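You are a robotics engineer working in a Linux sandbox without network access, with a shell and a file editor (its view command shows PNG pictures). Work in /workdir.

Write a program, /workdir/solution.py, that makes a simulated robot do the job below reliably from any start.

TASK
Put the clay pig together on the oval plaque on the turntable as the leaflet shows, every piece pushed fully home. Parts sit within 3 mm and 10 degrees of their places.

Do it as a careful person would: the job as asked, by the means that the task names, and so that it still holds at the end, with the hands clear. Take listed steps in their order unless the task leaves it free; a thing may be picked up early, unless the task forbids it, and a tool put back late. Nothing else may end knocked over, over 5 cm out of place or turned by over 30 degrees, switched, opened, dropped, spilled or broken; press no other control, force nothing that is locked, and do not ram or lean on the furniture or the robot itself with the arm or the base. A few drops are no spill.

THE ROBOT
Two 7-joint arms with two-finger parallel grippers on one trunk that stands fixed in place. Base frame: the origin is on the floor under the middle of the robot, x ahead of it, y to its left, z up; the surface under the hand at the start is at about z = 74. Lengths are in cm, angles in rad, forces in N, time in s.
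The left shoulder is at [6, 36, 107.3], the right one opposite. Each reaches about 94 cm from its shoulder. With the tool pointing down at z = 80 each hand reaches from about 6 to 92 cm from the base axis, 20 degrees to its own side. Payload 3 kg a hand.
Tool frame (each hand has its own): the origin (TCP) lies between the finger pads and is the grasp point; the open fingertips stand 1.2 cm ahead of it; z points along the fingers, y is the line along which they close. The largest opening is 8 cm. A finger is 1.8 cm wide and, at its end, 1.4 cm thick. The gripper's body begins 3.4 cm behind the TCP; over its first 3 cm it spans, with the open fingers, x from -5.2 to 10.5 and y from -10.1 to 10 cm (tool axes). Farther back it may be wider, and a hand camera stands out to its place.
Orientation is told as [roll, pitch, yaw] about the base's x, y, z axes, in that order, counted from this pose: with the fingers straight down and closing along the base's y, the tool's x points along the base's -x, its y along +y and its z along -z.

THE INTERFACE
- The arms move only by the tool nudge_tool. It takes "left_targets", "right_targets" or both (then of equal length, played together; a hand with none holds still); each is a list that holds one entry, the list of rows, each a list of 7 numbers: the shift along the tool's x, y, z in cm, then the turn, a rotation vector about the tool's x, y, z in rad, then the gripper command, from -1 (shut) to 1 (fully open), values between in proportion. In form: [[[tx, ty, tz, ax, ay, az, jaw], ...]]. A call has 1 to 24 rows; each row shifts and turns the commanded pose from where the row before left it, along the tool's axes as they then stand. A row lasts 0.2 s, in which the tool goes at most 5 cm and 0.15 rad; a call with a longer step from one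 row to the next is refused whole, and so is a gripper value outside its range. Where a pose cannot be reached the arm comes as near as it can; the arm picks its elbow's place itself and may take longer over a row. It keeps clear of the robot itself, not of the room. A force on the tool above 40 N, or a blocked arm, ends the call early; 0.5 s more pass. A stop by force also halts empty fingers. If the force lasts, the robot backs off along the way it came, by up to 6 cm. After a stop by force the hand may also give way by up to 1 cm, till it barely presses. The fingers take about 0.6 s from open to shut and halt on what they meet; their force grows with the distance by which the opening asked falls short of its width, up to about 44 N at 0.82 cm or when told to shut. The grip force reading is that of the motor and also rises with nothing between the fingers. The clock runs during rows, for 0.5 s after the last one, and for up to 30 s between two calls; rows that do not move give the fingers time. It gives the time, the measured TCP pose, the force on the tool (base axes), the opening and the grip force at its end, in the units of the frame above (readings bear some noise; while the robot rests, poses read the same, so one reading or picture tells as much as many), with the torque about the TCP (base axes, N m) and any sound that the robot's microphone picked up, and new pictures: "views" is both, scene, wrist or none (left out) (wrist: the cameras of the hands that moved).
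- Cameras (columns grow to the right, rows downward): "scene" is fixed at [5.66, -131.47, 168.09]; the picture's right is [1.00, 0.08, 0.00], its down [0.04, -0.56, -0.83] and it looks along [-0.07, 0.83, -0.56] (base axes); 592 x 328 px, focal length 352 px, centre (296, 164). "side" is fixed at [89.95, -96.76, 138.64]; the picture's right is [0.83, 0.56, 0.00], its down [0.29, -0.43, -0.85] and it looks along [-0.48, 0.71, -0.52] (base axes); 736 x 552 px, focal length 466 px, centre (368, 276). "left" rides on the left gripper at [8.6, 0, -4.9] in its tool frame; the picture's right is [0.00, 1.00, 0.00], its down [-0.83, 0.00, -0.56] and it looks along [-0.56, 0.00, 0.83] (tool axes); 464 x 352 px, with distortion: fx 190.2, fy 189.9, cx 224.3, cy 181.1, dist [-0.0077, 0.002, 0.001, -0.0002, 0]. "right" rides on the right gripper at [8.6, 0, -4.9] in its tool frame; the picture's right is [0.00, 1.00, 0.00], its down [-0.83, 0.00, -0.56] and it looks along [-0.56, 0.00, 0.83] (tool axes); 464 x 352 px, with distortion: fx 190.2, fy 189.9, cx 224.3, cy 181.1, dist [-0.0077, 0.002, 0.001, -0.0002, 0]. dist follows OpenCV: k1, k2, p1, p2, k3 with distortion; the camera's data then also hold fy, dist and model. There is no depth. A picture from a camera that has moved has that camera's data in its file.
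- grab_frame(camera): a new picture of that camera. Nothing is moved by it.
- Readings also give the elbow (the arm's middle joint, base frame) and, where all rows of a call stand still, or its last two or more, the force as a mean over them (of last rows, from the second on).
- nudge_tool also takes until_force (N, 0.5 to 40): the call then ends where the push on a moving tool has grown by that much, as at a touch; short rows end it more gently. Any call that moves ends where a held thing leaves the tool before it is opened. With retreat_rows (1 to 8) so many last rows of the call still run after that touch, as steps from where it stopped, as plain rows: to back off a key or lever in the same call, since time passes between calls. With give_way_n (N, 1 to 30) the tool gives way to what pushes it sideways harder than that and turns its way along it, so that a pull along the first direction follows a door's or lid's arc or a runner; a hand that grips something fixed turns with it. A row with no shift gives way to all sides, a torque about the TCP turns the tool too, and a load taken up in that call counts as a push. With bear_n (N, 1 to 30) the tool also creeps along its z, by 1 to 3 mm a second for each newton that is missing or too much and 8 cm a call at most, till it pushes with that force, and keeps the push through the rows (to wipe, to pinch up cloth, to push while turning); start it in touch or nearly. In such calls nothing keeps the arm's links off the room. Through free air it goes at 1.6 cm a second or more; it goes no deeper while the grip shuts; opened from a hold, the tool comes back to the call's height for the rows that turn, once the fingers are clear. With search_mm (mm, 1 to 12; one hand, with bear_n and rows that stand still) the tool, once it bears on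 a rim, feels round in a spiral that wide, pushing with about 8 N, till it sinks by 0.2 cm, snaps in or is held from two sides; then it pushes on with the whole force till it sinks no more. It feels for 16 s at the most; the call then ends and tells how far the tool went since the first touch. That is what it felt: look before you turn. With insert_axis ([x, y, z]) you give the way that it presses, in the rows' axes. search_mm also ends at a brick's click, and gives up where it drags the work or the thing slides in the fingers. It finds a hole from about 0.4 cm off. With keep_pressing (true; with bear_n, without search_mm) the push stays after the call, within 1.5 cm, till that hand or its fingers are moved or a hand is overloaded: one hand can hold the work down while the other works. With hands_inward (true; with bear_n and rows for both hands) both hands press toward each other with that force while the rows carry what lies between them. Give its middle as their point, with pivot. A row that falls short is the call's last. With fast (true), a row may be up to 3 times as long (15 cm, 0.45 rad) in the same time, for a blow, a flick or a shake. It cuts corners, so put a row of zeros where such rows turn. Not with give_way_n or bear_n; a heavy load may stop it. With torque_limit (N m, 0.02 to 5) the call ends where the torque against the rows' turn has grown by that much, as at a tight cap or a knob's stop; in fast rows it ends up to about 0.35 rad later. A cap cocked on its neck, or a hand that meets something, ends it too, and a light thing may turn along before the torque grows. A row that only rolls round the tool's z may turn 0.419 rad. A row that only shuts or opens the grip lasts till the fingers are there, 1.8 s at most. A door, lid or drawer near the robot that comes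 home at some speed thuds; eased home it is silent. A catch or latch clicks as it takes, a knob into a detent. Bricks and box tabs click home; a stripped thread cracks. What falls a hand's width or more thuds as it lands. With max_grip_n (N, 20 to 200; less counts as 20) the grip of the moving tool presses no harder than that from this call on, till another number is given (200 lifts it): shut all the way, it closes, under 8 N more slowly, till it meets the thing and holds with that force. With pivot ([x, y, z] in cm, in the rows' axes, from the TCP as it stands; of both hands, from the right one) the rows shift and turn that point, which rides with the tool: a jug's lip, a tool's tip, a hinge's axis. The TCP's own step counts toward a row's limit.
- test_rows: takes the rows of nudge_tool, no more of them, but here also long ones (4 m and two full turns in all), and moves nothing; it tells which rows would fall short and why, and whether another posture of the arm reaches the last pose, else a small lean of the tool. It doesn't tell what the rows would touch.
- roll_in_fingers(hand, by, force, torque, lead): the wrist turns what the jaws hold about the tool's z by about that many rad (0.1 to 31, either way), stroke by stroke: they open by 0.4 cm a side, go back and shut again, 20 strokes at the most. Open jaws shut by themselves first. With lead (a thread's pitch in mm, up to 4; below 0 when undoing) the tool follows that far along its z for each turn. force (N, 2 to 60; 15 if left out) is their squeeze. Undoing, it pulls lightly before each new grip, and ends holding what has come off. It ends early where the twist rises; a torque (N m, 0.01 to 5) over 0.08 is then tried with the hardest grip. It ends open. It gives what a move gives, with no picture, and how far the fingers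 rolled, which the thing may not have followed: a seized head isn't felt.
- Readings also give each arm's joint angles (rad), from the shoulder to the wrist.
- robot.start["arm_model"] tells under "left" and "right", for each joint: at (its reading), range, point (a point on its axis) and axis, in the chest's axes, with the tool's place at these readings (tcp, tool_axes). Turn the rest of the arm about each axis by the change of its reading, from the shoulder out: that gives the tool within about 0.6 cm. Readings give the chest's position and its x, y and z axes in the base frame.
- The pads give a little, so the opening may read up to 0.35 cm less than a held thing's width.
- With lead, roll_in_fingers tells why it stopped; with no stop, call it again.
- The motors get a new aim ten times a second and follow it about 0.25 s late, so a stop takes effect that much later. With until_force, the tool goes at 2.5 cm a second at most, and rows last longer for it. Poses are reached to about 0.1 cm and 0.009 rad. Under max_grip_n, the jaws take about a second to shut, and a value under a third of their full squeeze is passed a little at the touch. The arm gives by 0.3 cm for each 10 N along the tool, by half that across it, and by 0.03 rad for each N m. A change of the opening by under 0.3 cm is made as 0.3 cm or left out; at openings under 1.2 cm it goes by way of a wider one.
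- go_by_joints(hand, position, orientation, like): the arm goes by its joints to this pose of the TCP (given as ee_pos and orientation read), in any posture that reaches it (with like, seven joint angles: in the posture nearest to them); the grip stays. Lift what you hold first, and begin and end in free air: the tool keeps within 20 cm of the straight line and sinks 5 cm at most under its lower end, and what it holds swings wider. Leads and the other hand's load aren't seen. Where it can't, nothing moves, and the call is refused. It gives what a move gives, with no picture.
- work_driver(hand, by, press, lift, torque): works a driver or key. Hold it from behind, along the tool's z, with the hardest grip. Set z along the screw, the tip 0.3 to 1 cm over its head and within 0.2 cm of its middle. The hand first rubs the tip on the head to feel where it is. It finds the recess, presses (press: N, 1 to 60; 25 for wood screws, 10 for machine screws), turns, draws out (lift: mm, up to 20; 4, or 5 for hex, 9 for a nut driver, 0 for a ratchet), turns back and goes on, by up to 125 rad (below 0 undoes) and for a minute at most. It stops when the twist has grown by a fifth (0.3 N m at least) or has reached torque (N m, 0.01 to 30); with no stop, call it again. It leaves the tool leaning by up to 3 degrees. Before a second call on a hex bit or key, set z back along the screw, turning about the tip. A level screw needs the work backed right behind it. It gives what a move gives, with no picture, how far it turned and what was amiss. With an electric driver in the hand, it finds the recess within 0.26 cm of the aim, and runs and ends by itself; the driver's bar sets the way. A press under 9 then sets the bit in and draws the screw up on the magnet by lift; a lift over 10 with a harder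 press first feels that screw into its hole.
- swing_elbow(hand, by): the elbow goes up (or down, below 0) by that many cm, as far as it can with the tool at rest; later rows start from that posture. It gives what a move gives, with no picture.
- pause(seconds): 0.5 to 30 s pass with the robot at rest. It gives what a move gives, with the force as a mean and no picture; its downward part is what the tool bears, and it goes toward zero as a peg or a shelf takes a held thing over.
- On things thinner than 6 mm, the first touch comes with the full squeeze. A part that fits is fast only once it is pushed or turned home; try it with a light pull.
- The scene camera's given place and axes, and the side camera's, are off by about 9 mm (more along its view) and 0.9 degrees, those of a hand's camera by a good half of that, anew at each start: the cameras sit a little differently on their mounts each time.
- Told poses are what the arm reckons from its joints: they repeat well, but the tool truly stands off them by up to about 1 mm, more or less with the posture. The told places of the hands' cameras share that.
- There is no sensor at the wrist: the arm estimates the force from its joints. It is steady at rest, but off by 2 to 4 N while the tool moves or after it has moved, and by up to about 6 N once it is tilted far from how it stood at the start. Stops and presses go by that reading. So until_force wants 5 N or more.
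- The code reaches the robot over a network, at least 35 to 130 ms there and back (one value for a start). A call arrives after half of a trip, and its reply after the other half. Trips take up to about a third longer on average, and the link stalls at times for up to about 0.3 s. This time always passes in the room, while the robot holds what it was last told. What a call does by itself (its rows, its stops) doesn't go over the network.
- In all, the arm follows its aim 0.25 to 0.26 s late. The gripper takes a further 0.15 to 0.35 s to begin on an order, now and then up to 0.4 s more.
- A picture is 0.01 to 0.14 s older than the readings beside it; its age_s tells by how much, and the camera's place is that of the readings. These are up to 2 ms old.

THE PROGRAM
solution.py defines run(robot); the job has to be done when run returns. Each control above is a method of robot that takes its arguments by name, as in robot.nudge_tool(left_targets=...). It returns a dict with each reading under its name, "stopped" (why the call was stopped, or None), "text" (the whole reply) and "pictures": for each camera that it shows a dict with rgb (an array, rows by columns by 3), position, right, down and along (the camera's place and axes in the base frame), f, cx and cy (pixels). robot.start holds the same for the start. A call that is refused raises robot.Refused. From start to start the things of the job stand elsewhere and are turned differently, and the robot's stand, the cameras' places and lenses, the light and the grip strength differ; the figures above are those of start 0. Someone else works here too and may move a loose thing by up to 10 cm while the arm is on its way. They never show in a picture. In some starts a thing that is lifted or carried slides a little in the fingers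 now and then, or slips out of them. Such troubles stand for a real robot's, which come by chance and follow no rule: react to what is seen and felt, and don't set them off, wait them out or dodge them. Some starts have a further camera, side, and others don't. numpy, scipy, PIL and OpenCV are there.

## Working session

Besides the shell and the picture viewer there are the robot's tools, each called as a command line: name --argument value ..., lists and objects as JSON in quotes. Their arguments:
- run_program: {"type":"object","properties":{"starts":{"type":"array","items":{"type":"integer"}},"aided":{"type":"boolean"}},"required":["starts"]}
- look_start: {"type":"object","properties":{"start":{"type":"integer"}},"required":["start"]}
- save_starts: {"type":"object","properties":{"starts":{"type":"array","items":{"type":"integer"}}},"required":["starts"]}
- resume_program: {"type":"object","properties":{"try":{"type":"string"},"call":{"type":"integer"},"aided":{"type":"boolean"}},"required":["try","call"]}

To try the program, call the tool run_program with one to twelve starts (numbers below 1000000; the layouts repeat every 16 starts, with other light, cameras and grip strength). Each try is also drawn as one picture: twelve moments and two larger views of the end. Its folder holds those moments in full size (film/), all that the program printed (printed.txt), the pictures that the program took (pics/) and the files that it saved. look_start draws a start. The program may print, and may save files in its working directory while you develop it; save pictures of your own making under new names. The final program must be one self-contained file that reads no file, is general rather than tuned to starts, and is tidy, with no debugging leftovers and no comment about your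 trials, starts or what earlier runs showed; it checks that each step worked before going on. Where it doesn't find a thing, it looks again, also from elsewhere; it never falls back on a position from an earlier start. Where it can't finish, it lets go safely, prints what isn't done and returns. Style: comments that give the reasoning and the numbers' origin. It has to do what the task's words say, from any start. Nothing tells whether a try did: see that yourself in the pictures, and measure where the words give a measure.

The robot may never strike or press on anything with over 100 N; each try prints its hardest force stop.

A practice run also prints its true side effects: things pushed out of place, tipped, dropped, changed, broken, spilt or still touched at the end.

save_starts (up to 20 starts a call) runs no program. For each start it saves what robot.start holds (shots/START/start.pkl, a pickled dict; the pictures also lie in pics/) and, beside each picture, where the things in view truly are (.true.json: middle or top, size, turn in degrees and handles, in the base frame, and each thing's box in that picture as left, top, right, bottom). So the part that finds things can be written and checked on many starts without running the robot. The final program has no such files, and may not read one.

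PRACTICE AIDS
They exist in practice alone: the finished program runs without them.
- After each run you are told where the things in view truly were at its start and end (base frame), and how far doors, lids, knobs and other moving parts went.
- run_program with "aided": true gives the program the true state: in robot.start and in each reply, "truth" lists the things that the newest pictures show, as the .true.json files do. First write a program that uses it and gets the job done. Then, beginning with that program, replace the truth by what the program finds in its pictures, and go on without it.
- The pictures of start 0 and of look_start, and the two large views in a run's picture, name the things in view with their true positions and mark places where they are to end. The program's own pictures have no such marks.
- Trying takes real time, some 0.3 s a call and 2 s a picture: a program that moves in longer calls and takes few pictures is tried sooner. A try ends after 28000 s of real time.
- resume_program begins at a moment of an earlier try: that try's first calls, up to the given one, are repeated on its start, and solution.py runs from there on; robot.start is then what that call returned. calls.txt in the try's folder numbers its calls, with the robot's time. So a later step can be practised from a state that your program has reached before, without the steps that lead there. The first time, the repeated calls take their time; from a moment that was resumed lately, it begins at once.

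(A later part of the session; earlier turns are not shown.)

run_program --starts '[105,106,108,110,114,119,120,125,127,123,116,118]' --aided true

```text
start 105: the program ran to its end; ended at 1155 s after 832 calls; force stops 0; side effects: none; picture: runs/031_start105/film.png
truly, at the start (base frame, cm): clay arm middle [46.2, -42.0, 75.7], turned -178.0 degrees; clay arm middle [74.8, -33.6, 75.7], turned 156.0 degrees; curly clay tail middle [42.7, -40.1, 75.7], turned -139.0 degrees; clay pig body middle [67.1, 13.0, 77.6], turned -90.0 degrees; clay collar middle [43.9, 21.4, 75.4], turned 159.0 degrees; clay snout middle [51.3, -50.8, 76.2], turned -92.0 degrees; pointed clay hat middle [69.4, -39.2, 76.9], turned 59.0 degrees; clay ear middle [59.0, -48.3, 75.5], turned 148.0 degrees; clay ear middle [53.3, -26.6, 75.5], turned -112.0 degrees; clay pig head middle [67.1, 24.0, 77.2], turned -90.0 degrees; clay trotter middle [75.2, 25.7, 75.9], turned -107.0 degrees; clay trotter middle [42.7, 8.9, 75.6], turned 96.0 degrees; clay apple middle [72.2, 2.4, 76.1], turned -13.0 degrees; dowel block middle [59.1, -38.0, 75.8], turned -90.0 degrees; oval clay plaque middle [60.1, -10.0, 85.9], turned -90.0 degrees; figure turntable plate middle [60.1, -10.0, 80.3], turned to 0.0 degrees (shut 0.0, open 360.0)
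truly, at the end (base frame, cm): clay arm middle [57.6, -12.6, 86.1], turned -49.0 degrees; clay arm middle [57.4, -7.9, 86.1], turned -112.0 degrees; curly clay tail middle [62.8, -10.1, 84.4], turned 81.0 degrees; clay pig body middle [59.7, -10.2, 85.0], turned -88.0 degrees; clay collar middle [59.8, -10.1, 88.3], turned 160.0 degrees; clay snout middle [57.2, -10.2, 91.0], turned 91.0 degrees; pointed clay hat middle [59.8, -10.1, 94.4], turned 128.0 degrees; clay ear middle [59.8, -12.8, 93.0], turned 92.0 degrees; clay ear middle [59.7, -7.4, 93.0], turned 90.0 degrees; clay pig head middle [59.8, -10.1, 91.2], turned -88.0 degrees; clay trotter middle [55.0, -12.9, 83.3], turned -88.0 degrees; clay trotter middle [54.9, -7.6, 83.3], turned -88.0 degrees; clay apple middle [58.7, -15.9, 83.5], turned -129.0 degrees; dowel block middle [59.1, -38.0, 75.8], turned -90.0 degrees; oval clay plaque middle [58.5, -10.2, 85.9], turned -88.0 degrees; figure turntable plate middle [60.1, -10.0, 80.3], turned to -0.3 degrees (shut 0.0, open 360.0)
truly, parts that move: figure turntable plate turns from 0 (shut) to 360 (open) degrees: 0 at the start, -0.3 to 3.7 on the way, -0.3 at the end

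start 106: the program ran to its end; ended at 971 s after 665 calls; force stops 0; side effects: none; picture: runs/031_start106/film.png
truly, at the start (base frame, cm): clay arm middle [59.0, -47.6, 75.7], turned -9.0 degrees; clay arm middle [74.1, -37.5, 75.7], turned -179.0 degrees; curly clay tail middle [73.9, -40.7, 75.6], turned -142.0 degrees; clay pig body middle [67.1, 18.0, 77.6], turned -90.0 degrees; clay collar middle [54.6, 38.1, 75.4], turned 13.0 degrees; clay snout middle [65.1, -46.8, 76.2], turned -18.0 degrees; pointed clay hat middle [76.1, -21.5, 76.9], turned 75.0 degrees; clay ear middle [68.8, -24.9, 75.5], turned 38.0 degrees; clay ear middle [75.9, -28.7, 75.5], turned -33.0 degrees; clay pig head middle [67.1, 29.0, 77.2], turned -90.0 degrees; clay trotter middle [47.1, 14.8, 75.9], turned -161.0 degrees; clay trotter middle [66.9, 11.1, 75.9], turned -127.0 degrees; clay apple middle [53.2, 10.9, 76.1], turned -69.0 degrees; oval clay plaque middle [60.1, -5.0, 85.9], turned -90.0 degrees; figure turntable plate middle [60.1, -5.0, 80.3], turned to 0.0 degrees (shut 0.0, open 360.0); dowel block middle [59.1, -33.0, 75.8], turned -90.0 degrees
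truly, at the end (base frame, cm): clay arm middle [59.2, -2.2, 86.1], turned -140.0 degrees; clay arm middle [59.1, -6.9, 86.1], turned -42.0 degrees; curly clay tail middle [64.4, -4.7, 84.4], turned 98.0 degrees; clay pig body middle [61.3, -4.6, 85.0], turned -91.0 degrees; clay collar middle [61.3, -4.6, 88.3], turned 15.0 degrees; clay snout middle [58.8, -4.6, 91.0], turned 90.0 degrees; pointed clay hat middle [61.4, -4.7, 94.4], turned 24.0 degrees; clay ear middle [61.4, -1.9, 93.0], turned 91.0 degrees; clay ear middle [61.4, -7.3, 93.0], turned 90.0 degrees; clay pig head middle [61.4, -4.6, 91.2], turned -90.0 degrees; clay trotter middle [56.6, -7.2, 83.3], turned -88.0 degrees; clay trotter middle [56.6, -2.1, 83.3], turned -90.0 degrees; clay apple middle [60.2, -10.3, 83.5], turned 109.0 degrees; dowel block middle [59.1, -33.0, 75.8], turned -90.0 degrees; oval clay plaque middle [60.2, -4.6, 85.9], turned -90.0 degrees
truly, parts that move: figure turntable plate turns from 0 (shut) to 360 (open) degrees: 0 at the start, -4 to 1.1 on the way, 0.7 at the end

start 108: the program ran to its end; ended at 1046 s after 706 calls; force stops 0; side effects: none; picture: runs/031_start108/film.png
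truly, at the start (base frame, cm): clay arm middle [75.6, -41.9, 75.7], turned 86.0 degrees; clay arm middle [65.0, -47.8, 75.7], turned 6.0 degrees; curly clay tail middle [51.7, -23.9, 75.6], turned 87.0 degrees; clay pig body middle [72.1, 18.0, 77.6], turned -90.0 degrees; clay collar middle [51.6, 31.9, 75.4], turned -149.0 degrees; clay snout middle [82.1, -27.0, 75.3], turned -49.0 degrees; pointed clay hat middle [50.7, -36.8, 76.9], turned 168.0 degrees; clay ear middle [48.1, -30.9, 75.9], turned 66.0 degrees; clay ear middle [52.8, -42.7, 75.5], turned 37.0 degrees; clay pig head middle [72.1, 29.0, 77.2], turned -90.0 degrees; clay trotter middle [50.6, 19.7, 75.9], turned -7.0 degrees; clay trotter middle [79.3, 19.2, 75.9], turned 150.0 degrees; clay apple middle [80.3, 13.7, 76.1], turned 166.0 degrees; oval clay plaque middle [65.1, -5.0, 85.9], turned -90.0 degrees; figure turntable plate middle [65.1, -5.0, 80.3], turned to -0.0 degrees (shut 0.0, open 360.0); dowel block middle [64.1, -33.0, 75.8], turned -90.0 degrees
truly, at the end (base frame, cm): clay arm middle [64.1, -2.5, 86.1], turned -140.0 degrees; clay arm middle [64.1, -7.2, 86.1], turned -39.0 degrees; curly clay tail middle [69.4, -4.9, 84.4], turned 79.0 degrees; clay pig body middle [66.3, -4.9, 85.0], turned -90.0 degrees; clay collar middle [66.3, -4.9, 88.3], turned -146.0 degrees; clay snout middle [63.7, -4.9, 91.0], turned 90.0 degrees; pointed clay hat middle [66.3, -4.9, 94.4], turned -155.0 degrees; clay ear middle [66.3, -7.6, 93.0], turned 91.0 degrees; clay ear middle [66.3, -2.2, 93.0], turned -89.0 degrees; clay pig head middle [66.4, -4.9, 91.2], turned -89.0 degrees; clay trotter middle [61.5, -7.5, 83.3], turned -90.0 degrees; clay trotter middle [61.6, -2.2, 83.3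], turned -91.0 degrees; clay apple middle [65.1, -10.6, 83.5], turned 159.0 degrees; dowel block middle [64.1, -33.0, 75.8], turned -90.0 degrees
truly, parts that move: figure turntable plate turns from 0 (shut) to 360 (open) degrees: -0 at the start, -1.3 to 1.7 on the way, -0.8 at the end

start 110: the program ran to its end; ended at 1174 s after 756 calls; force stops 0; side effects: none; picture: runs/031_start110/film.png
truly, at the start (base frame, cm): clay arm middle [52.1, -28.1, 75.7], turned -115.0 degrees; clay arm middle [74.4, -29.4, 75.7], turned 154.0 degrees; curly clay tail middle [79.6, -32.9, 75.6], turned -29.0 degrees; clay pig body middle [72.1, 23.0, 77.6], turned -90.0 degrees; clay collar middle [49.8, 22.3, 75.4], turned -115.0 degrees; clay snout middle [50.1, -35.0, 76.2], turned -1.0 degrees; pointed clay hat middle [52.2, -19.0, 75.8], turned -104.0 degrees; clay ear middle [80.7, -6.2, 75.5], turned -79.0 degrees; clay ear middle [52.9, -23.8, 75.5], turned 71.0 degrees; clay pig head middle [72.1, 34.0, 77.2], turned -90.0 degrees; clay trotter middle [64.6, 27.7, 75.9], turned 49.0 degrees; clay trotter middle [58.9, 24.5, 75.9], turned 144.0 degrees; clay apple middle [62.8, 37.2, 76.1], turned 14.0 degrees; oval clay plaque middle [65.1, 0.0, 85.9], turned -90.0 degrees; figure turntable plate middle [65.1, 0.0, 80.3], turned to 0.0 degrees (shut 0.0, open 360.0); dowel block middle [64.1, -28.0, 75.8], turned -90.0 degrees
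truly, at the end (base frame, cm): clay arm middle [64.2, -2.2, 86.2], turned -44.0 degrees; clay arm middle [64.0, 2.5, 86.1], turned -128.0 degrees; curly clay tail middle [69.4, 0.3, 84.4], turned -65.0 degrees; clay pig body middle [66.3, 0.2, 85.0], turned -89.0 degrees; clay collar middle [66.3, 0.2, 88.3], turned -121.0 degrees; clay snout middle [63.7, 0.2, 91.0], turned -89.0 degrees; pointed clay hat middle [66.3, 0.3, 94.4], turned -79.0 degrees; clay ear middle [66.3, 2.9, 93.0], turned 91.0 degrees; clay ear middle [66.4, -2.4, 93.0], turned 91.0 degrees; clay pig head middle [66.4, 0.2, 91.2], turned -89.0 degrees; clay trotter middle [61.4, 2.7, 83.3], turned -90.0 degrees; clay trotter middle [61.5, -2.5, 83.3], turned -89.0 degrees; clay apple middle [65.2, -5.5, 83.5], turned -108.0 degrees; dowel block middle [64.1, -28.0, 75.8], turned -90.0 degrees
truly, parts that move: figure turntable plate turns from 0 (shut) to 360 (open) degrees: 0 at the start, -1.1 to 4.1 on the way, 0.8 at the end

start 114: the program ran to its end; ended at 655 s after 379 calls; force stops 0; side effects: none; picture: runs/031_start114/film.png
truly, at the start (base frame, cm): clay arm middle [72.7, -40.6, 75.7], turned -25.0 degrees; clay arm middle [48.0, -47.8, 75.7], turned -158.0 degrees; curly clay tail middle [44.8, -44.5, 75.6], turned -175.0 degrees; clay pig body middle [67.1, 13.0, 77.6], turned -90.0 degrees; clay collar middle [56.3, 27.9, 75.4], turned -29.0 degrees; clay snout middle [52.9, -53.3, 76.2], turned -117.0 degrees; pointed clay hat middle [70.2, -44.8, 76.9], turned 39.0 degrees; clay ear middle [49.1, -33.6, 75.5], turned 16.0 degrees; clay ear middle [47.7, -43.5, 75.5], turned -86.0 degrees; clay pig head middle [67.1, 24.0, 77.2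], turned -90.0 degrees; clay trotter middle [80.4, 16.7, 75.0], turned -1.0 degrees; clay trotter middle [74.5, 6.1, 75.9], turned -65.0 degrees; clay apple middle [51.2, 7.3, 76.1], turned 84.0 degrees; dowel block middle [59.1, -38.0, 75.8], turned -90.0 degrees; oval clay plaque middle [60.1, -10.0, 85.9], turned -90.0 degrees; figure turntable plate middle [60.1, -10.0, 80.3], turned to 0.0 degrees (shut 0.0, open 360.0)
truly, at the end (base frame, cm): clay arm middle [72.7, -40.6, 75.7], turned -25.0 degrees; clay arm middle [48.0, -47.8, 75.7], turned -158.0 degrees; curly clay tail middle [44.8, -44.5, 75.6], turned -175.0 degrees; clay pig body middle [61.4, -10.0, 85.0], turned -89.0 degrees; clay collar middle [56.3, 27.9, 75.4], turned -29.0 degrees; clay snout middle [52.9, -53.3, 76.2], turned -117.0 degrees; pointed clay hat middle [70.2, -44.8, 76.9], turned 39.0 degrees; clay ear middle [49.1, -33.6, 75.5], turned 16.0 degrees; clay ear middle [47.7, -43.5, 75.5], turned -86.0 degrees; clay pig head middle [67.1, 24.0, 77.2], turned -90.0 degrees; clay trotter middle [48.6, 16.0, 75.9], turned 92.0 degrees; clay trotter middle [56.6, -12.6, 83.3], turned -91.0 degrees; clay apple middle [60.3, -15.7, 83.5], turned -74.0 degrees; dowel block middle [59.1, -38.0, 75.8], turned -90.0 degrees; oval clay plaque middle [60.2, -10.0, 85.9], turned -89.0 degrees; figure turntable plate middle [60.1, -10.0, 80.3], turned to 0.8 degrees (shut 0.0, open 360.0)
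truly, parts that move: figure turntable plate turns from 0 (shut) to 360 (open) degrees: 0 at the start, -0.2 to 0.8 on the way, 0.8 at the end

start 119: the program ran to its end; ended at 1140 s after 758 calls; force stops 0; side effects: none; picture: runs/031_start119/film.png
truly, at the start (base frame, cm): clay arm middle [49.3, -15.7, 75.7], turned 2.0 degrees; clay arm middle [49.5, -34.8, 75.7], turned -104.0 degrees; curly clay tail middle [49.2, -24.1, 75.6], turned -34.0 degrees; clay pig body middle [67.1, 28.0, 77.6], turned -90.0 degrees; clay collar middle [75.0, 27.1, 75.4], turned -24.0 degrees; clay snout middle [63.9, -10.0, 76.2], turned 56.0 degrees; pointed clay hat middle [58.8, -13.4, 76.9], turned 176.0 degrees; clay ear middle [70.7, -20.1, 75.5], turned -45.0 degrees; clay ear middle [69.0, -16.1, 75.5], turned -179.0 degrees; clay pig head middle [67.1, 39.0, 77.2], turned -90.0 degrees; clay trotter middle [45.9, 19.4, 75.9], turned 84.0 degrees; clay trotter middle [54.4, 45.4, 75.9], turned -126.0 degrees; clay apple middle [73.4, 16.4, 76.1], turned 9.0 degrees; oval clay plaque middle [60.1, 5.0, 85.9], turned -90.0 degrees; dowel block middle [59.1, -23.0, 75.8], turned -90.0 degrees; figure turntable plate middle [60.1, 5.0, 80.3], turned to -0.0 degrees (shut 0.0, open 360.0)
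truly, at the end (base frame, cm): clay arm middle [58.5, 7.4, 86.1], turned -167.0 degrees; clay arm middle [58.9, 2.6, 86.1], turned -46.0 degrees; curly clay tail middle [63.9, 5.4, 84.4], turned 125.0 degrees; clay pig body middle [60.9, 5.2, 85.0], turned -85.0 degrees; clay collar middle [61.0, 5.2, 88.3], turned -22.0 degrees; clay snout middle [58.3, 5.1, 91.0], turned 92.0 degrees; pointed clay hat middle [60.9, 5.2, 94.4], turned 179.0 degrees; clay ear middle [61.0, 2.5, 93.0], turned 92.0 degrees; clay ear middle [60.8, 7.9, 93.0], turned 93.0 degrees; clay pig head middle [61.0, 5.2, 91.2], turned -87.0 degrees; clay trotter middle [55.9, 7.5, 83.3], turned -89.0 degrees; clay trotter middle [56.3, 2.3, 83.3], turned -87.0 degrees; clay apple middle [60.1, -0.6, 83.5], turned -97.0 degrees; dowel block middle [59.1, -23.0, 75.8], turned -90.0 degrees; oval clay plaque middle [59.7, 5.1, 85.9], turned -86.0 degrees; figure turntable plate middle [60.2, 5.6, 80.3], turned to 2.1 degrees (shut 0.0, open 360.0)
truly, parts that move: figure turntable plate turns from 0 (shut) to 360 (open) degrees: -0 at the start, -1.3 to 4.2 on the way, 2.1 at the end

start 120: the program ran to its end; ended at 917 s after 644 calls; force stops 0; side effects: none; picture: runs/031_start120/film.png
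truly, at the start (base frame, cm): clay arm middle [74.5, -40.8, 75.7], turned 177.0 degrees; clay arm middle [68.7, -35.9, 75.7], turned 159.0 degrees; curly clay tail middle [45.4, -30.4, 75.6], turned -40.0 degrees; clay pig body middle [67.1, 13.0, 77.6], turned -90.0 degrees; clay collar middle [66.8, 33.5, 75.4], turned -36.0 degrees; clay snout middle [59.5, -26.8, 76.2], turned -173.0 degrees; pointed clay hat middle [70.3, -27.3, 76.9], turned -137.0 degrees; clay ear middle [52.5, -49.3, 75.5], turned -78.0 degrees; clay ear middle [57.1, -50.5, 75.5], turned 107.0 degrees; clay pig head middle [67.1, 24.0, 77.2], turned -90.0 degrees; clay trotter middle [49.3, 29.5, 75.9], turned 108.0 degrees; clay trotter middle [45.5, 0.1, 75.9], turned 37.0 degrees; clay apple middle [47.7, 10.2, 76.1], turned -70.0 degrees; oval clay plaque middle [60.1, -10.0, 85.9], turned -90.0 degrees; figure turntable plate middle [60.1, -10.0, 80.3], turned to -0.0 degrees (shut 0.0, open 360.0); figure turntable middle [60.1, -10.0, 77.1], turned -90.0 degrees
truly, at the end (base frame, cm): clay arm middle [59.2, -12.3, 86.1], turned -51.0 degrees; clay arm middle [59.2, -7.6, 86.1], turned -118.0 degrees; curly clay tail middle [64.5, -10.0, 84.4], turned 90.0 degrees; clay pig body middle [61.4, -9.9, 85.0], turned -90.0 degrees; clay collar middle [61.5, -10.0, 88.3], turned -35.0 degrees; clay snout middle [58.9, -9.8, 91.0], turned -92.0 degrees; pointed clay hat middle [61.4, -9.9, 94.4], turned -149.0 degrees; clay ear middle [61.5, -7.2, 93.0], turned 86.0 degrees; clay ear middle [61.4, -12.6, 93.0], turned 88.0 degrees; clay pig head middle [61.5, -9.9, 91.2], turned -92.0 degrees; clay trotter middle [56.6, -12.5, 83.3], turned -89.0 degrees; clay trotter middle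 [56.7, -7.3, 83.3], turned -90.0 degrees; clay apple middle [60.3, -15.6, 83.5], turned -115.0 degrees; dowel block middle [59.1, -38.0, 75.8], turned -90.0 degrees; oval clay plaque middle [60.3, -9.9, 85.9], turned -90.0 degrees; figure turntable plate middle [60.1, -10.0, 80.3], turned to -0.2 degrees (shut 0.0, open 360.0)
truly, parts that move: figure turntable plate turns from 0 (shut) to 360 (open) degrees: -0 at the start, -1.3 to 1.6 on the way, -0.2 at the end

start 125: the program ran to its end; ended at 1006 s after 676 calls; force stops 0; side effects: none; picture: runs/031_start125/film.png
truly, at the start (base frame, cm): clay arm middle [66.7, -47.4, 75.7], turned -23.0 degrees; clay arm middle [44.6, -50.2, 75.7], turned -83.0 degrees; curly clay tail middle [38.8, -35.5, 75.6], turned 141.0 degrees; clay pig body middle [62.1, 13.0, 77.6], turned -90.0 degrees; clay collar middle [43.3, 9.4, 75.4], turned 12.0 degrees; clay snout middle [48.3, -50.6, 76.5], turned -129.0 degrees; pointed clay hat middle [41.9, -39.0, 75.8], turned -56.0 degrees; clay ear middle [39.7, -31.9, 75.5], turned -147.0 degrees; clay ear middle [50.4, -51.4, 75.5], turned 104.0 degrees; clay pig head middle [62.1, 24.0, 77.2], turned -90.0 degrees; clay trotter middle [45.8, 17.1, 75.9], turned 40.0 degrees; clay trotter middle [44.5, 24.0, 75.9], turned 83.0 degrees; clay apple middle [69.4, 3.7, 76.1], turned 67.0 degrees; oval clay plaque middle [55.1, -10.0, 85.9], turned -90.0 degrees; dowel block middle [54.1, -38.0, 75.8], turned -90.0 degrees; figure turntable plate middle [55.1, -10.0, 80.3], turned to -0.0 degrees (shut 0.0, open 360.0)
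truly, at the end (base frame, cm): clay arm middle [54.2, -12.4, 86.2], turned -40.0 degrees; clay arm middle [53.9, -7.7, 86.1], turned -110.0 degrees; curly clay tail middle [59.3, -9.6, 84.4], turned 106.0 degrees; clay pig body middle [56.2, -9.9, 85.0], turned -85.0 degrees; clay collar middle [56.2, -9.9, 88.3], turned 8.0 degrees; clay snout middle [53.7, -10.2, 91.0], turned 95.0 degrees; pointed clay hat middle [56.3, -10.0, 94.4], turned -108.0 degrees; clay ear middle [56.5, -12.6, 93.0], turned 94.0 degrees; clay ear middle [56.0, -7.3, 93.0], turned 95.0 degrees; clay pig head middle [56.3, -9.9, 91.2], turned -85.0 degrees; clay trotter middle [51.7, -12.9, 83.3], turned -85.0 degrees; clay trotter middle [51.3, -7.6, 83.3], turned -87.0 degrees; clay apple middle [55.5, -15.7, 83.5], turned -95.0 degrees; dowel block middle [54.1, -38.0, 75.8], turned -90.0 degrees; oval clay plaque middle [55.1, -10.0, 85.9], turned -86.0 degrees; figure turntable plate middle [55.1, -10.0, 80.3], turned to 4.4 degrees (shut 0.0, open 360.0)
truly, parts that move: figure turntable plate turns from 0 (shut) to 360 (open) degrees: -0 at the start, -1 to 8.8 on the way, 4.4 at the end

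start 127: the program ran to its end; ended at 1145 s after 772 calls; force stops 0; side effects: none; picture: runs/031_start127/film.png
truly, at the start (base frame, cm): clay arm middle [46.4, -29.5, 75.7], turned 75.0 degrees; clay arm middle [60.3, -33.7, 75.7], turned 41.0 degrees; curly clay tail middle [55.2, -34.7, 75.6], turned 23.0 degrees; clay pig body middle [67.1, 28.0, 77.6], turned -90.0 degrees; clay collar middle [42.9, 12.5, 75.2], turned 178.0 degrees; clay snout middle [47.1, -17.1, 76.2], turned 133.0 degrees; pointed clay hat middle [70.7, -20.7, 75.8], turned 11.0 degrees; clay ear middle [72.5, -17.1, 75.5], turned -5.0 degrees; clay ear middle [70.3, -36.6, 75.5], turned 45.0 degrees; clay pig head middle [67.1, 39.0, 77.2], turned -90.0 degrees; clay trotter middle [67.6, 20.4, 75.9], turned 101.0 degrees; clay trotter middle [49.1, 39.7, 75.9], turned -147.0 degrees; clay apple middle [51.0, 18.5, 76.1], turned -75.0 degrees; oval clay plaque middle [60.1, 5.0, 85.9], turned -90.0 degrees; figure turntable plate middle [60.1, 5.0, 80.3], turned to 0.0 degrees (shut 0.0, open 360.0); dowel block middle [59.1, -23.0, 75.8], turned -90.0 degrees
truly, at the end (base frame, cm): clay arm middle [59.8, 3.4, 86.1], turned -54.0 degrees; clay arm middle [60.9, 8.1, 86.1], turned -152.0 degrees; curly clay tail middle [65.5, 4.6, 84.4], turned 77.0 degrees; clay pig body middle [62.4, 5.2, 85.0], turned -103.0 degrees; clay collar middle [62.5, 5.2, 88.3], turned 170.0 degrees; clay snout middle [60.0, 6.0, 91.0], turned 74.0 degrees; pointed clay hat middle [62.5, 5.3, 94.4], turned -136.0 degrees; clay ear middle [63.2, 7.9, 93.0], turned 74.0 degrees; clay ear middle [61.8, 2.7, 93.0], turned 74.0 degrees; clay pig head middle [62.6, 5.3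, 91.2], turned -106.0 degrees; clay trotter middle [58.5, 9.0, 83.3], turned -106.0 degrees; clay trotter middle [57.2, 3.9, 83.3], turned -104.0 degrees; clay apple middle [60.0, 0.1, 83.5], turned 6.0 degrees; dowel block middle [59.1, -23.0, 75.8], turned -90.0 degrees; oval clay plaque middle [61.4, 5.6, 85.9], turned -104.0 degrees
truly, parts that move: figure turntable plate turns from 0 (shut) to 360 (open) degrees: 0 at the start, -18.2 to 63.2 on the way, -15.6 at the end

start 123: the program ran to its end; ended at 1039 s after 714 calls; force stops 0; side effects: none; picture: runs/031_start123/film.png
truly, at the start (base frame, cm): clay arm middle [44.5, -37.7, 75.7], turned -79.0 degrees; clay arm middle [59.0, -42.6, 75.7], turned 124.0 degrees; curly clay tail middle [63.5, -22.7, 75.6], turned 3.0 degrees; clay pig body middle [62.1, 23.0, 77.6], turned -90.0 degrees; clay collar middle [70.3, 27.7, 75.4], turned -63.0 degrees; clay snout middle [68.1, -13.2, 76.2], turned -17.0 degrees; pointed clay hat middle [42.0, -16.9, 76.9], turned -157.0 degrees; clay ear middle [71.2, -8.0, 75.5], turned -77.0 degrees; clay ear middle [64.0, -17.3, 75.5], turned 152.0 degrees; clay pig head middle [62.1, 34.0, 77.2], turned -90.0 degrees; clay trotter middle [48.5, 17.8, 75.9], turned 94.0 degrees; clay trotter middle [68.3, 40.3, 75.9], turned 147.0 degrees; clay apple middle [41.8, 18.8, 76.1], turned -101.0 degrees; dowel block middle [54.1, -28.0, 75.8], turned -90.0 degrees; oval clay plaque middle [55.1, 0.0, 85.9], turned -90.0 degrees; figure turntable plate middle [55.1, 0.0, 80.3], turned to 0.0 degrees (shut 0.0, open 360.0)
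truly, at the end (base frame, cm): clay arm middle [53.8, 2.4, 86.1], turned -109.0 degrees; clay arm middle [54.1, -2.3, 86.1], turned -37.0 degrees; curly clay tail middle [59.2, 0.4, 84.4], turned 105.0 degrees; clay pig body middle [56.1, 0.2, 85.0], turned -86.0 degrees; clay collar middle [56.1, 0.2, 88.3], turned -61.0 degrees; clay snout middle [53.6, 0.0, 91.0], turned 94.0 degrees; pointed clay hat middle [56.2, 0.2, 94.4], turned -154.0 degrees; clay ear middle [56.0, 2.8, 93.0], turned 92.0 degrees; clay ear middle [56.4, -2.5, 93.0], turned 93.0 degrees; clay pig head middle [56.3, 0.2, 91.2], turned -86.0 degrees; clay trotter middle [51.2, 2.4, 83.3], turned -87.0 degrees; clay trotter middle [51.6, -2.8, 83.3], turned -85.0 degrees; clay apple middle [55.4, -5.6, 83.5], turned -172.0 degrees; dowel block middle [54.1, -28.0, 75.8], turned -90.0 degrees
truly, parts that move: figure turntable plate turns from 0 (shut) to 360 (open) degrees: 0 at the start, -0.4 to 4.3 on the way, 3.2 at the end

start 116: the program ran to its end; ended at 1070 s after 712 calls; force stops 0; side effects: none; picture: runs/031_start116/film.png
truly, at the start (base frame, cm): clay arm middle [58.3, -26.4, 75.7], turned 98.0 degrees; clay arm middle [85.0, -22.2, 75.7], turned 12.0 degrees; curly clay tail middle [83.0, -26.7, 75.6], turned -39.0 degrees; clay pig body middle [77.1, 28.0, 77.6], turned -90.0 degrees; clay collar middle [85.0, 16.1, 75.4], turned -140.0 degrees; clay snout middle [87.0, 1.1, 75.3], turned -32.0 degrees; pointed clay hat middle [79.7, -17.5, 76.9], turned -99.0 degrees; clay ear middle [87.1, -15.3, 75.9], turned 33.0 degrees; clay ear middle [69.3, -36.5, 75.5], turned -31.0 degrees; clay pig head middle [77.1, 39.0, 77.2], turned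 -90.0 degrees; clay trotter middle [62.7, 37.2, 75.9], turned -116.0 degrees; clay trotter middle [65.0, 32.4, 75.9], turned -169.0 degrees; clay apple middle [55.5, 18.5, 76.1], turned 72.0 degrees; dowel block middle [69.1, -23.0, 75.8], turned -90.0 degrees; oval clay plaque middle [70.1, 5.0, 85.9], turned -90.0 degrees; figure turntable plate middle [70.1, 5.0, 80.3], turned to 0.0 degrees (shut 0.0, open 360.0)
truly, at the end (base frame, cm): clay arm middle [69.8, 2.6, 86.1], turned -35.0 degrees; clay arm middle [69.3, 7.3, 86.1], turned -144.0 degrees; curly clay tail middle [74.8, 5.5, 84.4], turned 107.0 degrees; clay pig body middle [71.7, 5.2, 85.0], turned -84.0 degrees; clay collar middle [71.7, 5.2, 88.3], turned -133.0 degrees; clay snout middle [69.1, 5.1, 91.0], turned 94.0 degrees; pointed clay hat middle [71.7, 5.2, 94.4], turned -155.0 degrees; clay ear middle [71.9, 2.6, 93.0], turned -86.0 degrees; clay ear middle [71.6, 7.9, 93.0], turned 94.0 degrees; clay pig head middle [71.8, 5.2, 91.2], turned -86.0 degrees; clay trotter middle [66.7, 7.3, 83.3], turned -86.0 degrees; clay trotter middle [67.3, 2.2, 83.3], turned -86.0 degrees; clay apple middle [71.1, -0.5, 83.5], turned 149.0 degrees
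truly, parts that move: figure turntable plate turns from 0 (shut) to 360 (open) degrees: 0 at the start, -1.1 to 5.6 on the way, 5.6 at the end

start 118: the program ran to its end; ended at 962 s after 648 calls; force stops 0; side effects: none; picture: runs/031_start118/film.png
truly, at the start (base frame, cm): clay arm middle [77.7, -24.5, 75.7], turned -74.0 degrees; clay arm middle [71.0, -48.5, 75.7], turned -155.0 degrees; curly clay tail middle [48.9, -22.3, 75.6], turned 23.0 degrees; clay pig body middle [72.1, 18.0, 77.6], turned -90.0 degrees; clay collar middle [49.4, 18.0, 75.4], turned 58.0 degrees; clay snout middle [68.7, -22.6, 76.2], turned -30.0 degrees; pointed clay hat middle [77.9, -37.3, 76.9], turned -14.0 degrees; clay ear middle [64.9, -48.6, 75.5], turned 15.0 degrees; clay ear middle [53.4, -37.1, 75.5], turned 58.0 degrees; clay pig head middle [72.1, 29.0, 77.2], turned -90.0 degrees; clay trotter middle [62.1, 20.2, 75.9], turned -37.0 degrees; clay trotter middle [50.0, 26.2, 75.9], turned -55.0 degrees; clay apple middle [49.7, 32.2, 76.1], turned -108.0 degrees; dowel block middle [64.1, -33.0, 75.8], turned -90.0 degrees; oval clay plaque middle [65.1, -5.0, 85.9], turned -90.0 degrees; figure turntable plate middle [65.1, -5.0, 80.3], turned to -0.0 degrees (shut 0.0, open 360.0)
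truly, at the end (base frame, cm): clay arm middle [64.0, -2.7, 86.1], turned -126.0 degrees; clay arm middle [64.3, -7.4, 86.1], turned -37.0 degrees; curly clay tail middle [69.4, -4.8, 84.4], turned 104.0 degrees; clay pig body middle [66.3, -4.9, 85.0], turned -87.0 degrees; clay collar middle [66.3, -4.9, 88.3], turned 61.0 degrees; clay snout middle [63.8, -5.0, 91.0], turned 93.0 degrees; pointed clay hat middle [66.4, -4.9, 94.4], turned 30.0 degrees; clay ear middle [66.5, -7.5, 93.0], turned 87.0 degrees; clay ear middle [66.2, -2.2, 93.0], turned 93.0 degrees; clay pig head middle [66.4, -4.9, 91.2], turned -87.0 degrees; clay trotter middle [61.4, -2.6, 83.3], turned -88.0 degrees; clay trotter middle [61.7, -7.8, 83.3], turned -87.0 degrees; clay apple middle [65.5, -10.7, 83.5], turned 75.0 degrees; dowel block middle [64.1, -33.0, 75.8], turned -90.0 degrees
truly, parts that move: figure turntable plate turns from 0 (shut) to 360 (open) degrees: -0 at the start, -0.2 to 4.5 on the way, 3.4 at the end
```

```bash
cd /workdir && export OPENBLAS_NUM_THREADS=1 && cat > dev/steps.sh <<'EOF'
#!/bin/bash
for d in runs/$1_start*; do echo "-- ${d#*start}: $(grep -h '^ *Step\|Traceback' $d/log.txt 2>/dev/null| cut -c1-60 | sort | uniq -c | tr '\n' ';' | tr -s ' ')"; done
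EOF
chmod +x dev/steps.sh; dev/steps.sh 031; ./lg 031_start114 | sed -E 's/( mo:-)+/ mo-/g; s/( sh:-)+/ sh-/g' | cut -c1-900; tail -30 runs/031_start114/log.txt | cut -c1-200
```

```text
-- 105:  1 Step 8: the pig is not where it was.; 1 Step 8: the tail does not go home.;
-- 106: 
-- 108:  1 Step 10: the snout has shifted in the fingers.; 1 Step 12: stopped (right hand): the held thing left the tool;; 1 Step 12: the ear slipped out.; 2 Step 8: what looked like the tail is the ear.;
-- 110:  1 Step 8: the tail is not where it was seen.;
-- 114:  1 Step 3: the trotter is not where it was seen.; 1 Step 4: the pig is not where it was.; 1 Step 4: the trotter has moved a little.;
-- 116:  1 Step 4: the pig is not where it was.; 1 Step 7: the collar is not where it was seen.;
-- 118: 
-- 119:  1 Step 11: the grip on the ear failed.; 1 Step 8: the grip on the tail failed.;
-- 120:  1 Step 5: the arm is not where it was seen.;
-- 123:  2 Step 8: what looked like the tail is the ear.;
-- 125:  1 Step 10: the snout has shifted in the fingers.; 1 Step 10: the snout is not where it was seen.;
-- 127:  1 Step 3: the trotter is not where it was seen.; 1 Step 5: the pig is not where it was.; 1 Step 8: what looked like the tail is the ear.;

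body@0: parts @47 insp mo:l4.1 @60 se:c0.8 x68****** v493/3 ok [0 0 0] 0d
apple@88: insp mo:r3.8 @102 se:c0.6 x43**** v426/1 ok [0 0 1] 0d
trotter@129: insp <Step 3: the trotter is not where it was seen> @136 sear parts @142 insp insp mo- make sh:l17.2 sh:l15.5 sh:l17.2 sh:l19.5 sh:l13.5 sh:l12.0 sh:l28.9 @162 mo- make sh:l15.3 sh:l15.6 sh:l15.6 sh:l12.0 sh:l13.5 sh:l9.5 sh:l28.9 lay sear parts @179 insp mo- make mo:l7.1 sh:l7.1 lay @202 insp mo- mo:l7.3 @215 se:c1.3 way_1.8s_None way_1.4s_None way_1.6s_None way_1.8s_None x109**** v143/1 ok [-1 0 0] 0d
trotter@240: PROV @246 mo- make mo:r5.8 sh:l9.5 <Step 4: the trotter has moved a little> @250 insp mo- make sh:l9.5 sh:l13.8 lay <Refused go_by_joints {'hand': 'left', 'position': [50.52, 16.05, 108.0], 'orientation': [-0.0, -0.47, -0.05], > sear parts @274 insp mo:r5.8 @290 se:c0.8 x49* <Step 4: the pig is not where it was> @300 find @309 find @309 find @309 find @309 find @309 find @309 find @309 find @309 find @309 find @309 find @309 find @309 find way_0.9s_None @309 find way_1.1s_None @309 find @318 find @318 find @320 find way_0.3s_None way_0.4s_None @330 find @330 find @330 find way_1.3s_None @330 find way_1.6s_None @330 find way_1.4s_None @330 find @340 find lay
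FINAL body [0 0 0] 0d | apple [0 0 1] 0d | trotter [-1 0 0] 0d <END 3 655.2 142.993371662>
#353  613.6 l go_by  -> [75.24, -9.52, 102.65] F[-1.1, 0.4, 0.2] M[-0.09, -0.19, 0.15] g3.89/0.0 
#355  616.5 l go_by  -> [71.79, 18.65, 114.26] F[-0.8, 0.1, 0.4] M[-0.1, 0.01, 0.11] g3.89/0.0 
#356  618.5 l go_by  -> [51.61, 35.98, 114.93] F[-0.6, -1.0, 0.3] M[0.14, -0.03, 0.12] g3.89/0.0 
#357  620.7 l go_by  -> [57.58, 28.66, 113.29] F[0.4, -0.3, 0.2] M[-0.06, 0.22, 0.04] g3.89/0.1 
#358  622.9 l go_by  -> [61.99, 20.21, 109.88] F[0.9, -0.1, -0.2] M[-0.09, 0.1, -0.04] g3.89/0.1 
#359  625.1 l go_by  -> [64.41, 11.21, 105.26] F[0.3, 0.2, -0.8] M[-0.09, 0.01, 0.1] g3.89/0.0 
#360  627.3 l go_by  -> [64.75, 2.53, 99.71] F[0.6, 1.1, 0.1] M[-0.34, -0.02, 0.09] g3.89/0.0 
#362  629.6 l go_by  -> [67.94, 8.43, 113.67] F[-2.0, -1.1, -0.6] M[0.02, -0.35, -0.01] g3.89/0.0 
#363  631.6 l go_by  -> [75.86, -1.74, 111.18] F[-0.9, -0.4, 0.3] M[0.09, 0.04, 0.09] g3.89/0.1 
#364  632.7 l go_by  -> [75.88, -3.66, 99.7] F[0.4, -0.7, -1.2] M[-0.08, -0.01, -0.01] g3.89/0.0 
   refit apple 0.00 0 v3 0.2s
   refit apple 0.00 0 v3 0.1s
-- lay_down ['right']
#366  635.9 l go_by  -> [51.55, 35.97, 114.94] F[-0.4, -0.9, 0.8] M[0.04, 0.07, 0.01] g3.89/0.0 
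#367  637.5 l go_by  -> [37.96, 32.97, 108.0] F[-0.3, -0.4, -0.3] M[0.06, 0.03, 0.04] g3.89/0.0 
#368  638.7 l go_by  -> [33.02, 36.89, 115.98] F[0.9, -0.6, 0.0] M[0.01, 0.02, 0.08] g3.89/0.1 
#369  641.9 r go_by  -> [54.3, 4.59, 89.45] F[1.4, -2.6, -1.1] M[0.29, 0.03, 0.03] g2.26/21.9 
#370  645.0 r go_by  -> [48.95, 15.92, 93.61] F[1.1, -1.8, -1.1] M[0.22, -0.07, 0.11] g2.26/21.9 
#371  646.3 r go_by  -> [48.96, 15.97, 81.6] F[1.0, -1.9, -0.6] M[0.23, 0.08, -0.02] g2.26/21.6 
   refit trotter 0.42 64 v1 0.0s
   refit trotter 0.46 63 v1 0.1s
   load [ 0.34 -0.01  1.64] [-0.02 -0.   -1.  ] [err trotter [ 0.5 -0.4  0.1] 1d x0]
#373  648.0 r nudge 3r [ 0.    0.   -2.28] j0.0 {'until_force': 8} -> [48.98, 15.95, 83.86] F[1.1, -3.1, -2.0] M[0.3, 0.04, -0.01] g2.26/21.8 
#374  649.2 r nudge 1r [0. 0. 0.] j3.9  -> [48.98, 15.96, 83.86] F[1.07, -2.91, -1.96] M[0.3, 0.04, 0.0] g3.86/0.1 
#375  650.2 r nudge 2r [0.   0.   2.28] j3.9  -> [48.94, 15.98, 81.63] F[0.6, -2.5, 0.9] M[0.42, 0.0, 0.03] g3.86/0.1 
#376  651.4 r go_by  -> [48.96, 15.95, 93.55] F[0.4, -1.9, -0.7] M[0.25, 0.03, -0.03] g3.86/0.1 
#377  653.4 r go_by  -> [51.14, -12.35, 106.67] F[1.7, -2.4, -0.2] M[0.35, 0.01, -0.09] g3.86/0.1 
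#378  655.2 r go_by  -> [38.04, -33.03, 108.02] F[1.8, -1.8, 0.2] M[0.28, 0.16, -0.02] g3.86/0.1 
FINAL body [ 0.2 -0.   0.3] 0d | apple [-0.4  0.   0.8] 0d | trotter [-0.8 -0.2  0.3] 0d
END 3 655.2 142.993371662
```

```bash
cd /workdir && awk '/^== step 3 trotter call 290/,/^== step 3 trotter call 318/' runs/031_start114/log.txt | cut -c1-170 | uniq | head -60; grep -n "Refused" -B3 -A4 runs/031_start114/log.txt | cut -c1-420; cat src/j_eyes.py | sed -n 40,110p; cat src/i_scene.py
```

```text
== step 3 trotter call 290 t 462
   plan_seat 0.0s el89/az171/cam-1 c0.8
#291  464.1 r go_by  -> [55.31, 4.75, 84.98] F[1.2, -1.1, -0.3] M[0.12, 0.09, -0.03] g2.26/22.2 
#292  466.3 r go_by  -> [56.39, -7.35, 87.25] F[1.8, 0.2, 0.2] M[-0.03, 0.24, -0.08] g2.26/21.9 
#293  471.6 l go_by  -> [59.24, 16.33, 113.78] F[-0.5, -0.5, 0.1] M[-0.1, -0.14, 0.13] g3.89/0.0 
#294  474.1 l go_by  -> [72.38, -2.1, 90.93] F[0.9, 0.7, 0.0] M[-0.19, -0.19, -0.03] g3.89/0.1 
   refit trotter 0.62 32 v1 0.0s
   refit trotter 0.72 95 v2 0.0s
   refit trotter 0.75 94 v2 0.0s
   tokens True
   load [ 0.34 -0.01  1.64] [-0.02 -0.   -1.  ] [err trotter [-0.1 -0.5  0. ] 1d x1]
   OFF [-1.6  1.9 33.1] [-0.  0.  1.] 0.4s n2 x49 [err plaque [-0.5 -0.8  0.3] 0d x0] TRUE [-1.4  1.7 33.3] 1d
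#298  476.1 r nudge 3r [-0.16  0.16  1.65] j0.0 {'until_force': 8} -> [56.21, -7.52, 85.53] F[2.1, -2.5, -0.2] M[0.3, 0.16, -0.08] g2.26/22.0 
Step 4: the pig is not where it was.
== step 3 trotter call 300 t 476
-- find_pig ['left']
#301  479.0 l go_by  -> [67.56, 2.12, 105.52] F[0.3, 0.2, 0.2] M[-0.01, 0.05, 0.05] g3.89/0.1 
#303  482.6 l go_by  -> [46.09, 18.89, 117.5] F[-0.8, -0.4, -0.7] M[-0.02, -0.23, 0.06] g3.89/0.1 
#304  484.1 l go_by  -> [54.11, 6.85, 103.42] F[-0.1, -0.6, -0.2] M[-0.06, -0.05, 0.16] g3.89/0.0 
#306  487.0 l go_by  -> [54.93, 21.72, 109.52] F[-0.2, -0.7, 1.4] M[-0.09, -0.09, 0.06] g3.89/0.1 
#307  489.4 l go_by  -> [51.53, 36.0, 114.95] F[-0.2, -1.2, 0.5] M[0.08, 0.02, 0.01] g3.89/0.1 
#308  492.5 l go_by  -> [66.42, 1.48, 100.73] F[0.8, 0.6, -0.5] M[-0.11, 0.17, -0.02] g3.89/0.0 
   refit apple 0.16 30 v3 1.9s
   refit apple 0.18 31 v3 0.7s
== step 3 trotter call 309 t 492
-- find_pig ['left']
   refit apple 0.00 0 v0 0.0s
== step 3 trotter call 309 t 492
-- find_pig ['left']
   refit apple 0.00 0 v0 0.0s
== step 3 trotter call 309 t 492
-- find_pig ['left']
   refit apple 0.00 0 v0 0.0s
== step 3 trotter call 309 t 492
-- find_pig ['left']
   refit apple 0.00 0 v0 0.0s
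== step 3 trotter call 309 t 492
-- find_pig ['left']
   refit apple 0.00 0 v0 0.0s
== step 3 trotter call 309 t 492
-- find_pig ['left']
   refit apple 0.00 0 v0 0.0s
== step 3 trotter call 309 t 492
-- find_pig ['left']
   refit apple 0.00 0 v0 0.0s
== step 3 trotter call 309 t 492
-- find_pig ['left']
   refit apple 0.00 0 v0 0.0s
== step 3 trotter call 309 t 492
-- find_pig ['left']
   refit apple 0.00 0 v0 0.0s
== step 3 trotter call 309 t 492
-- find_pig ['left']
   refit apple 0.00 0 v0 0.0s
== step 3 trotter call 309 t 492
-- find_pig ['left']
   refit apple 0.00 0 v0 0.0s
== step 3 trotter call 309 t 492
-- find_pig ['left']
   way 0.9s None
444-   refit trotter 0.41 69 v1 0.1s
445-   load [-0.9   0.    0.67] [ 1.    0.   -0.07] [err trotter [0.9 1.  0.6] 79d x113]
446--- lay_down ['left']
447:Refused go_by_joints {'hand': 'left', 'position': [50.52, 16.05, 108.0], 'orientation': [-0.0, -0.47, -0.05], 'like': [0.2, -0.37, 0.24, 2.58, -0.2, 0.49, 0.55]} it found no way there; nothing moved
448-#264  428.2 l go_by  -> [51.63, 10.53, 95.21] F[-0.3, 0.3, -0.8] M[-0.05, 0.02, 0.0] g3.07/22.4 
449-#265  429.9 l go_by  -> [50.54, 16.06, 107.98] F[-0.4, -0.5, 0.7] M[0.04, 0.03, 0.13] g3.07/21.6 
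450-#266  432.4 l go_by  -> [51.22, 15.89, 81.55] F[1.9, 0.3, -0.8] M[-0.26, 0.04, 0.13] g3.07/22.3 
451-   refit trotter 0.38 68 v1 0.0s
        with a normal lies on a face, and only shows from that side."""
        lens = self.first[0]
        seen = place(inverse(cameras), points)
        slope = seen[..., :2] / np.maximum(seen[..., 2:], 0.1)
        inside = lens.holds(slope * lens.focal + lens.centre, 14) & (slope[..., 1] < FINGER_ROW)
        rays = points - cameras[:, None, :3, 3]
        weight, rays = inside * lens.focal[0] ** 2 / np.sum(rays ** 2, -1), unit(rays)
        if normals is None:
            # Parts on the table hide each other in a flat view, so only views over 40 degrees count fully.
            weight *= np.where(points[:, 2] < PLATE_Z, np.clip((-rays[..., 2] - 0.5) / 0.2, 0, 1), 1)
        else:
            weight *= np.clip((-np.sum(rays * normals, -1) - 0.6) / 0.2, 0, 1)
        return weight[..., None, None] * (np.eye(3) - rays[..., None] * rays[..., None, :])

    def study(self, hand, points, views, distances, enough, but=(), normals=None, foci=None, most=8, floor=0,
              pitches=(-28, -10, 8, 24), busy=()):
        """Adds pictures to views, taken from about that far, till the points have been seen well
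        and from different sides: till the log of the determinant of their sharpness is enough.
        The things in but do not hide them; the other arm will take the postures in busy."""
        rig, mount, second = self.rig, self.mounts[hand], other(hand)
        screens = [thing for thing in rig.room.furniture() + rig.room.things() if thing not in but]
        foci = points.mean(0, keepdims=True) if foci is None else foci
        yaw, pitch, side, distance = grid(np.arange(0, 360, 30), pitches, [0, -27, 27][:3 if len(foci) < 3 else 1], distances).T
        rot = about(2, yaw * DEG) @ about(1, pitch * DEG) @ TOOL_DOWN
        # The focus lies 24 degrees off the fingers' direction: in the middle of the free picture.
        sight = about(1, -24 * DEG) @ about(0, side * DEG) @ EZ * distance[:, None] + mount[:3, 3]
        tools = pose(rot, foci[:, None] - (rot @ sight[..., None])[..., 0]).reshape(-1, 4, 4)
        tools = tools[place(tools, gripper_skin(WIDEST)[::7])[..., 2].min(1) > floor]
        offers, postures = self.sharpness(tools @ mount, points, normals), {}
        known = np.tile(np.eye(3), (len(points), 1, 1))
        for view in views:
            known += self.sharpness(view.T[None], points, normals)[0] * unhidden(view.T, points, screens)[:, None, None]
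        if len(busy):
            # The other hand's camera sees what that hand works on, so this one should look across its sight;
            # a further look should go across the last one.
            worker = rig.arms[second].tool(busy[-1])
            rays = unit(points - (views[-1].T if views else worker @ self.mounts[second])[:3, 3])
            known += 1000 * (np.eye(3) - rays[..., None] * rays[..., None, :])
            screens += gripper_at(worker, rig.gap(second))

        def worth(information):
            return np.minimum(np.linalg.slogdet(information)[1], enough).mean(-1)

        def posture(T):
            q = rig.postures(hand, T) if rig.room.clearance(T[None], rig.gap(hand))[0] > 1.5 else []
            for theirs in busy:
                q = q[rig.apart(hand, q, rig.gap(hand), theirs, rig.gap(second) + LET_GO) > 1.5] if len(q) else q
            return q[0] if len(q) and rig.arms[hand].awkwardness(q[0]) < 3 else None

        while most:
            here = rig.tool(hand)
            trouble = np.linalg.norm(tools[:, :3, 3] - here[:3, 3], axis=1) / 150 + turn_between(tools, here) / 6
            trouble = 1 + trouble * (0.25 if len(busy) else 1)
            gains = worth(known + offers) - worth(known)
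            while True:             # only the most promising poses are checked for free sight and reach
                i = np.argmax(gains / trouble)
                if gains[i] < (0.06 if len(foci) > 1 else 0.3):
                    return
                if i in postures:
                    break
                offers[i] *= unhidden(tools[i] @ mount, points, screens)[:, None, None]
                postures[i] = posture(tools[i]) if offers[i].any() else None
                gains[i] = (postures[i] is not None) * (worth(known + offers[i]) - worth(known))
                offers[i] *= postures[i] is not None
            with contextlib.suppress(NoWay):
                rig.go(hand, tools[i], postures[i])
                views.append(self.take(hand))
                known, most = known + offers[i], most - 1
            offers[i] = 0


# ----------------------------------------------------------------------------------------------
# Finding the furniture
# ----------------------------------------------------------------------------------------------
WOOD_RATIOS = np.array([0.23, 0.0, -0.37])      # log of R, G and B over G on the table top


def table_tones(view):
    """The colours of the wood that lies in front of the robot."""
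    pixels = view.project(grid(np.arange(45, 75.0), np.arange(-50, 50.0), [TABLE_Z]))
    rgb = view.sample(pixels[view.holds(pixels)])
    return rgb[(tones(rgb)[1] > 0.33) & (rgb[:, 0] < 245)]


def white_balance(view):
    """Gains that take the camera's colour cast away, by giving the table its known colour."""
    shades = np.log(table_tones(view) + 6)
    return np.exp(WOOD_RATIOS - np.median(shades - shades[:, 1:2], 0))


def best_pose(views, maps, poses, points, weights):
    """Of the poses, the one that lays the points with positive weights where the maps (-1 to 1, and
    0 where nothing can be told) are high and the others where they are low, and its score."""
    score = np.zeros(len(poses))
    for view, evidence in zip(views, maps):
        for i in range(0, len(poses), 2000):
            pixels = view.project(points, poses[i:i + 2000].astype(np.float32))
            score[i:i + 2000] += (view.sample(pixels, evidence) * view.holds(pixels)) @ weights
    return poses[score.argmax()], score.max() / np.abs(weights).sum()


def evidence_of(view, colour, hidden=()):
    likeness = looks_like(colour, *tones(view.rgb))
    return np.where(view.covered(hidden), 0, 2 * likeness - 1).astype(np.float32)


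def level_poses(xs, ys, z, yaws=(0,)):
    x, y, yaw = grid(xs, ys, yaws).T
    return pose(about(2, yaw), np.c_[x, y, np.full(len(x), z)])


def find_turntable(views):
    """A white disc with wood all round it."""
    rings = lathe([(0, 7), (0, PLATE_RADIUS - 1), (0, PLATE_RADIUS + 1), (0, PLATE_RADIUS + 2.5)], sides=20)
    return best_pose(views, [evidence_of(view, "white") for view in views],
                     level_poses(np.arange(35, 90, 0.7), np.arange(-35, 35, 0.7), PLATE_Z),
                     rings, np.repeat([1, 1, -1, -1], 20))


def find_leaflet(views, turntable):
    """A sheet that leans back behind the turntable, told by its lower edge and corners."""
    half, slope = LEAFLET_SIZE[0] / 2, about(1, np.pi / 2 - LEAFLET_SLOPE)
    points = [np.r_[grid([0], np.linspace(-half + 2, half - 2, 14), [d]),
                    grid([0], [d - half, half - d], np.arange(2, 14, 2))] for d in (0.8, -0.8)]
    x, y = turntable.T[:2, 3]
    poses = level_poses(x + np.arange(15, 32, 0.6), y + np.arange(-20, 25, 0.8), TABLE_Z + 0.4,
                        np.arange(-18, 19, 3) * DEG) @ pose(slope)
    return best_pose(views, [evidence_of(view, "paper", [turntable]) for view in views], poses,
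                     np.concatenate(points), np.repeat([1, -1], len(points[0])))


def find_block(views, turntable):
    """A square of wood that is lighter than the table."""
    maps = []
    for view in views:
        light, warmth, _ = tones(view.rgb)
        likeness = step((light - np.median(tones(table_tones(view))[0]) - 0.22) / 0.06) * step((warmth - 0.2) / 0.05)
        maps.append(np.where(view.covered([turntable]), 0, 2 * likeness - 1).astype(np.float32))
    ring = grid(*[np.linspace(-1, 1, 5)] * 2, [0])
    ring = ring[np.abs(ring).max(1) == 1]
    x, y = turntable.T[:2, 3]
    poses = level_poses(x + np.arange(-10, 10), y + np.r_[-40:-20, 21:41], BLOCK_Z, np.arange(-45, 45, 5) * DEG)
    return best_pose(views, maps, poses, np.r_[ring * (BLOCK_HALF - 0.9), ring * (BLOCK_HALF + 0.9)],
                     np.repeat([1, -1], len(ring)))


def find_plaque(views, turntable):
    """The plaque is nearly as white as the plate, so it is told by its wooden rod and pegs."""
    points = np.r_[grid([0], [ROD_AT], np.linspace(PLAQUE_TOP + 0.5, ROD_TOP - 0.5, 4)),
                   [(*at, PLAQUE_TOP + z) for at in PEGS["trotter"] + PEGS["apple"] for z in (0.4, 0.9)]]
    maps = [cv2.GaussianBlur(cv2.dilate(evidence_of(view, "wood"), np.ones((3, 3))), (0, 0), 1.5) for view in views]
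    x, y = turntable.T[:2, 3]
    steps = np.arange(-6, 6.1, 0.35)
    return best_pose(views, maps, level_poses(x + steps, y + steps, PLATE_Z, np.arange(0, 360, 4) * DEG),
                     points, np.ones(len(points)))


def find_apple(views, turntable):
    """Where the apple stands on the plaque: the only red thing at that height."""
    x, y = turntable.T[:2, 3]
    steps = np.arange(-11, 11, 0.2)
    points = lathe([(1.3, 0.6), (1.3, 1.0)], sides=6)
    return best_pose(views, [evidence_of(view, "red") for view in views],
                     level_poses(x + steps, y + steps, PLATE_Z + PLAQUE_TOP), points, np.ones(len(points)))[0][:3, 3]
```

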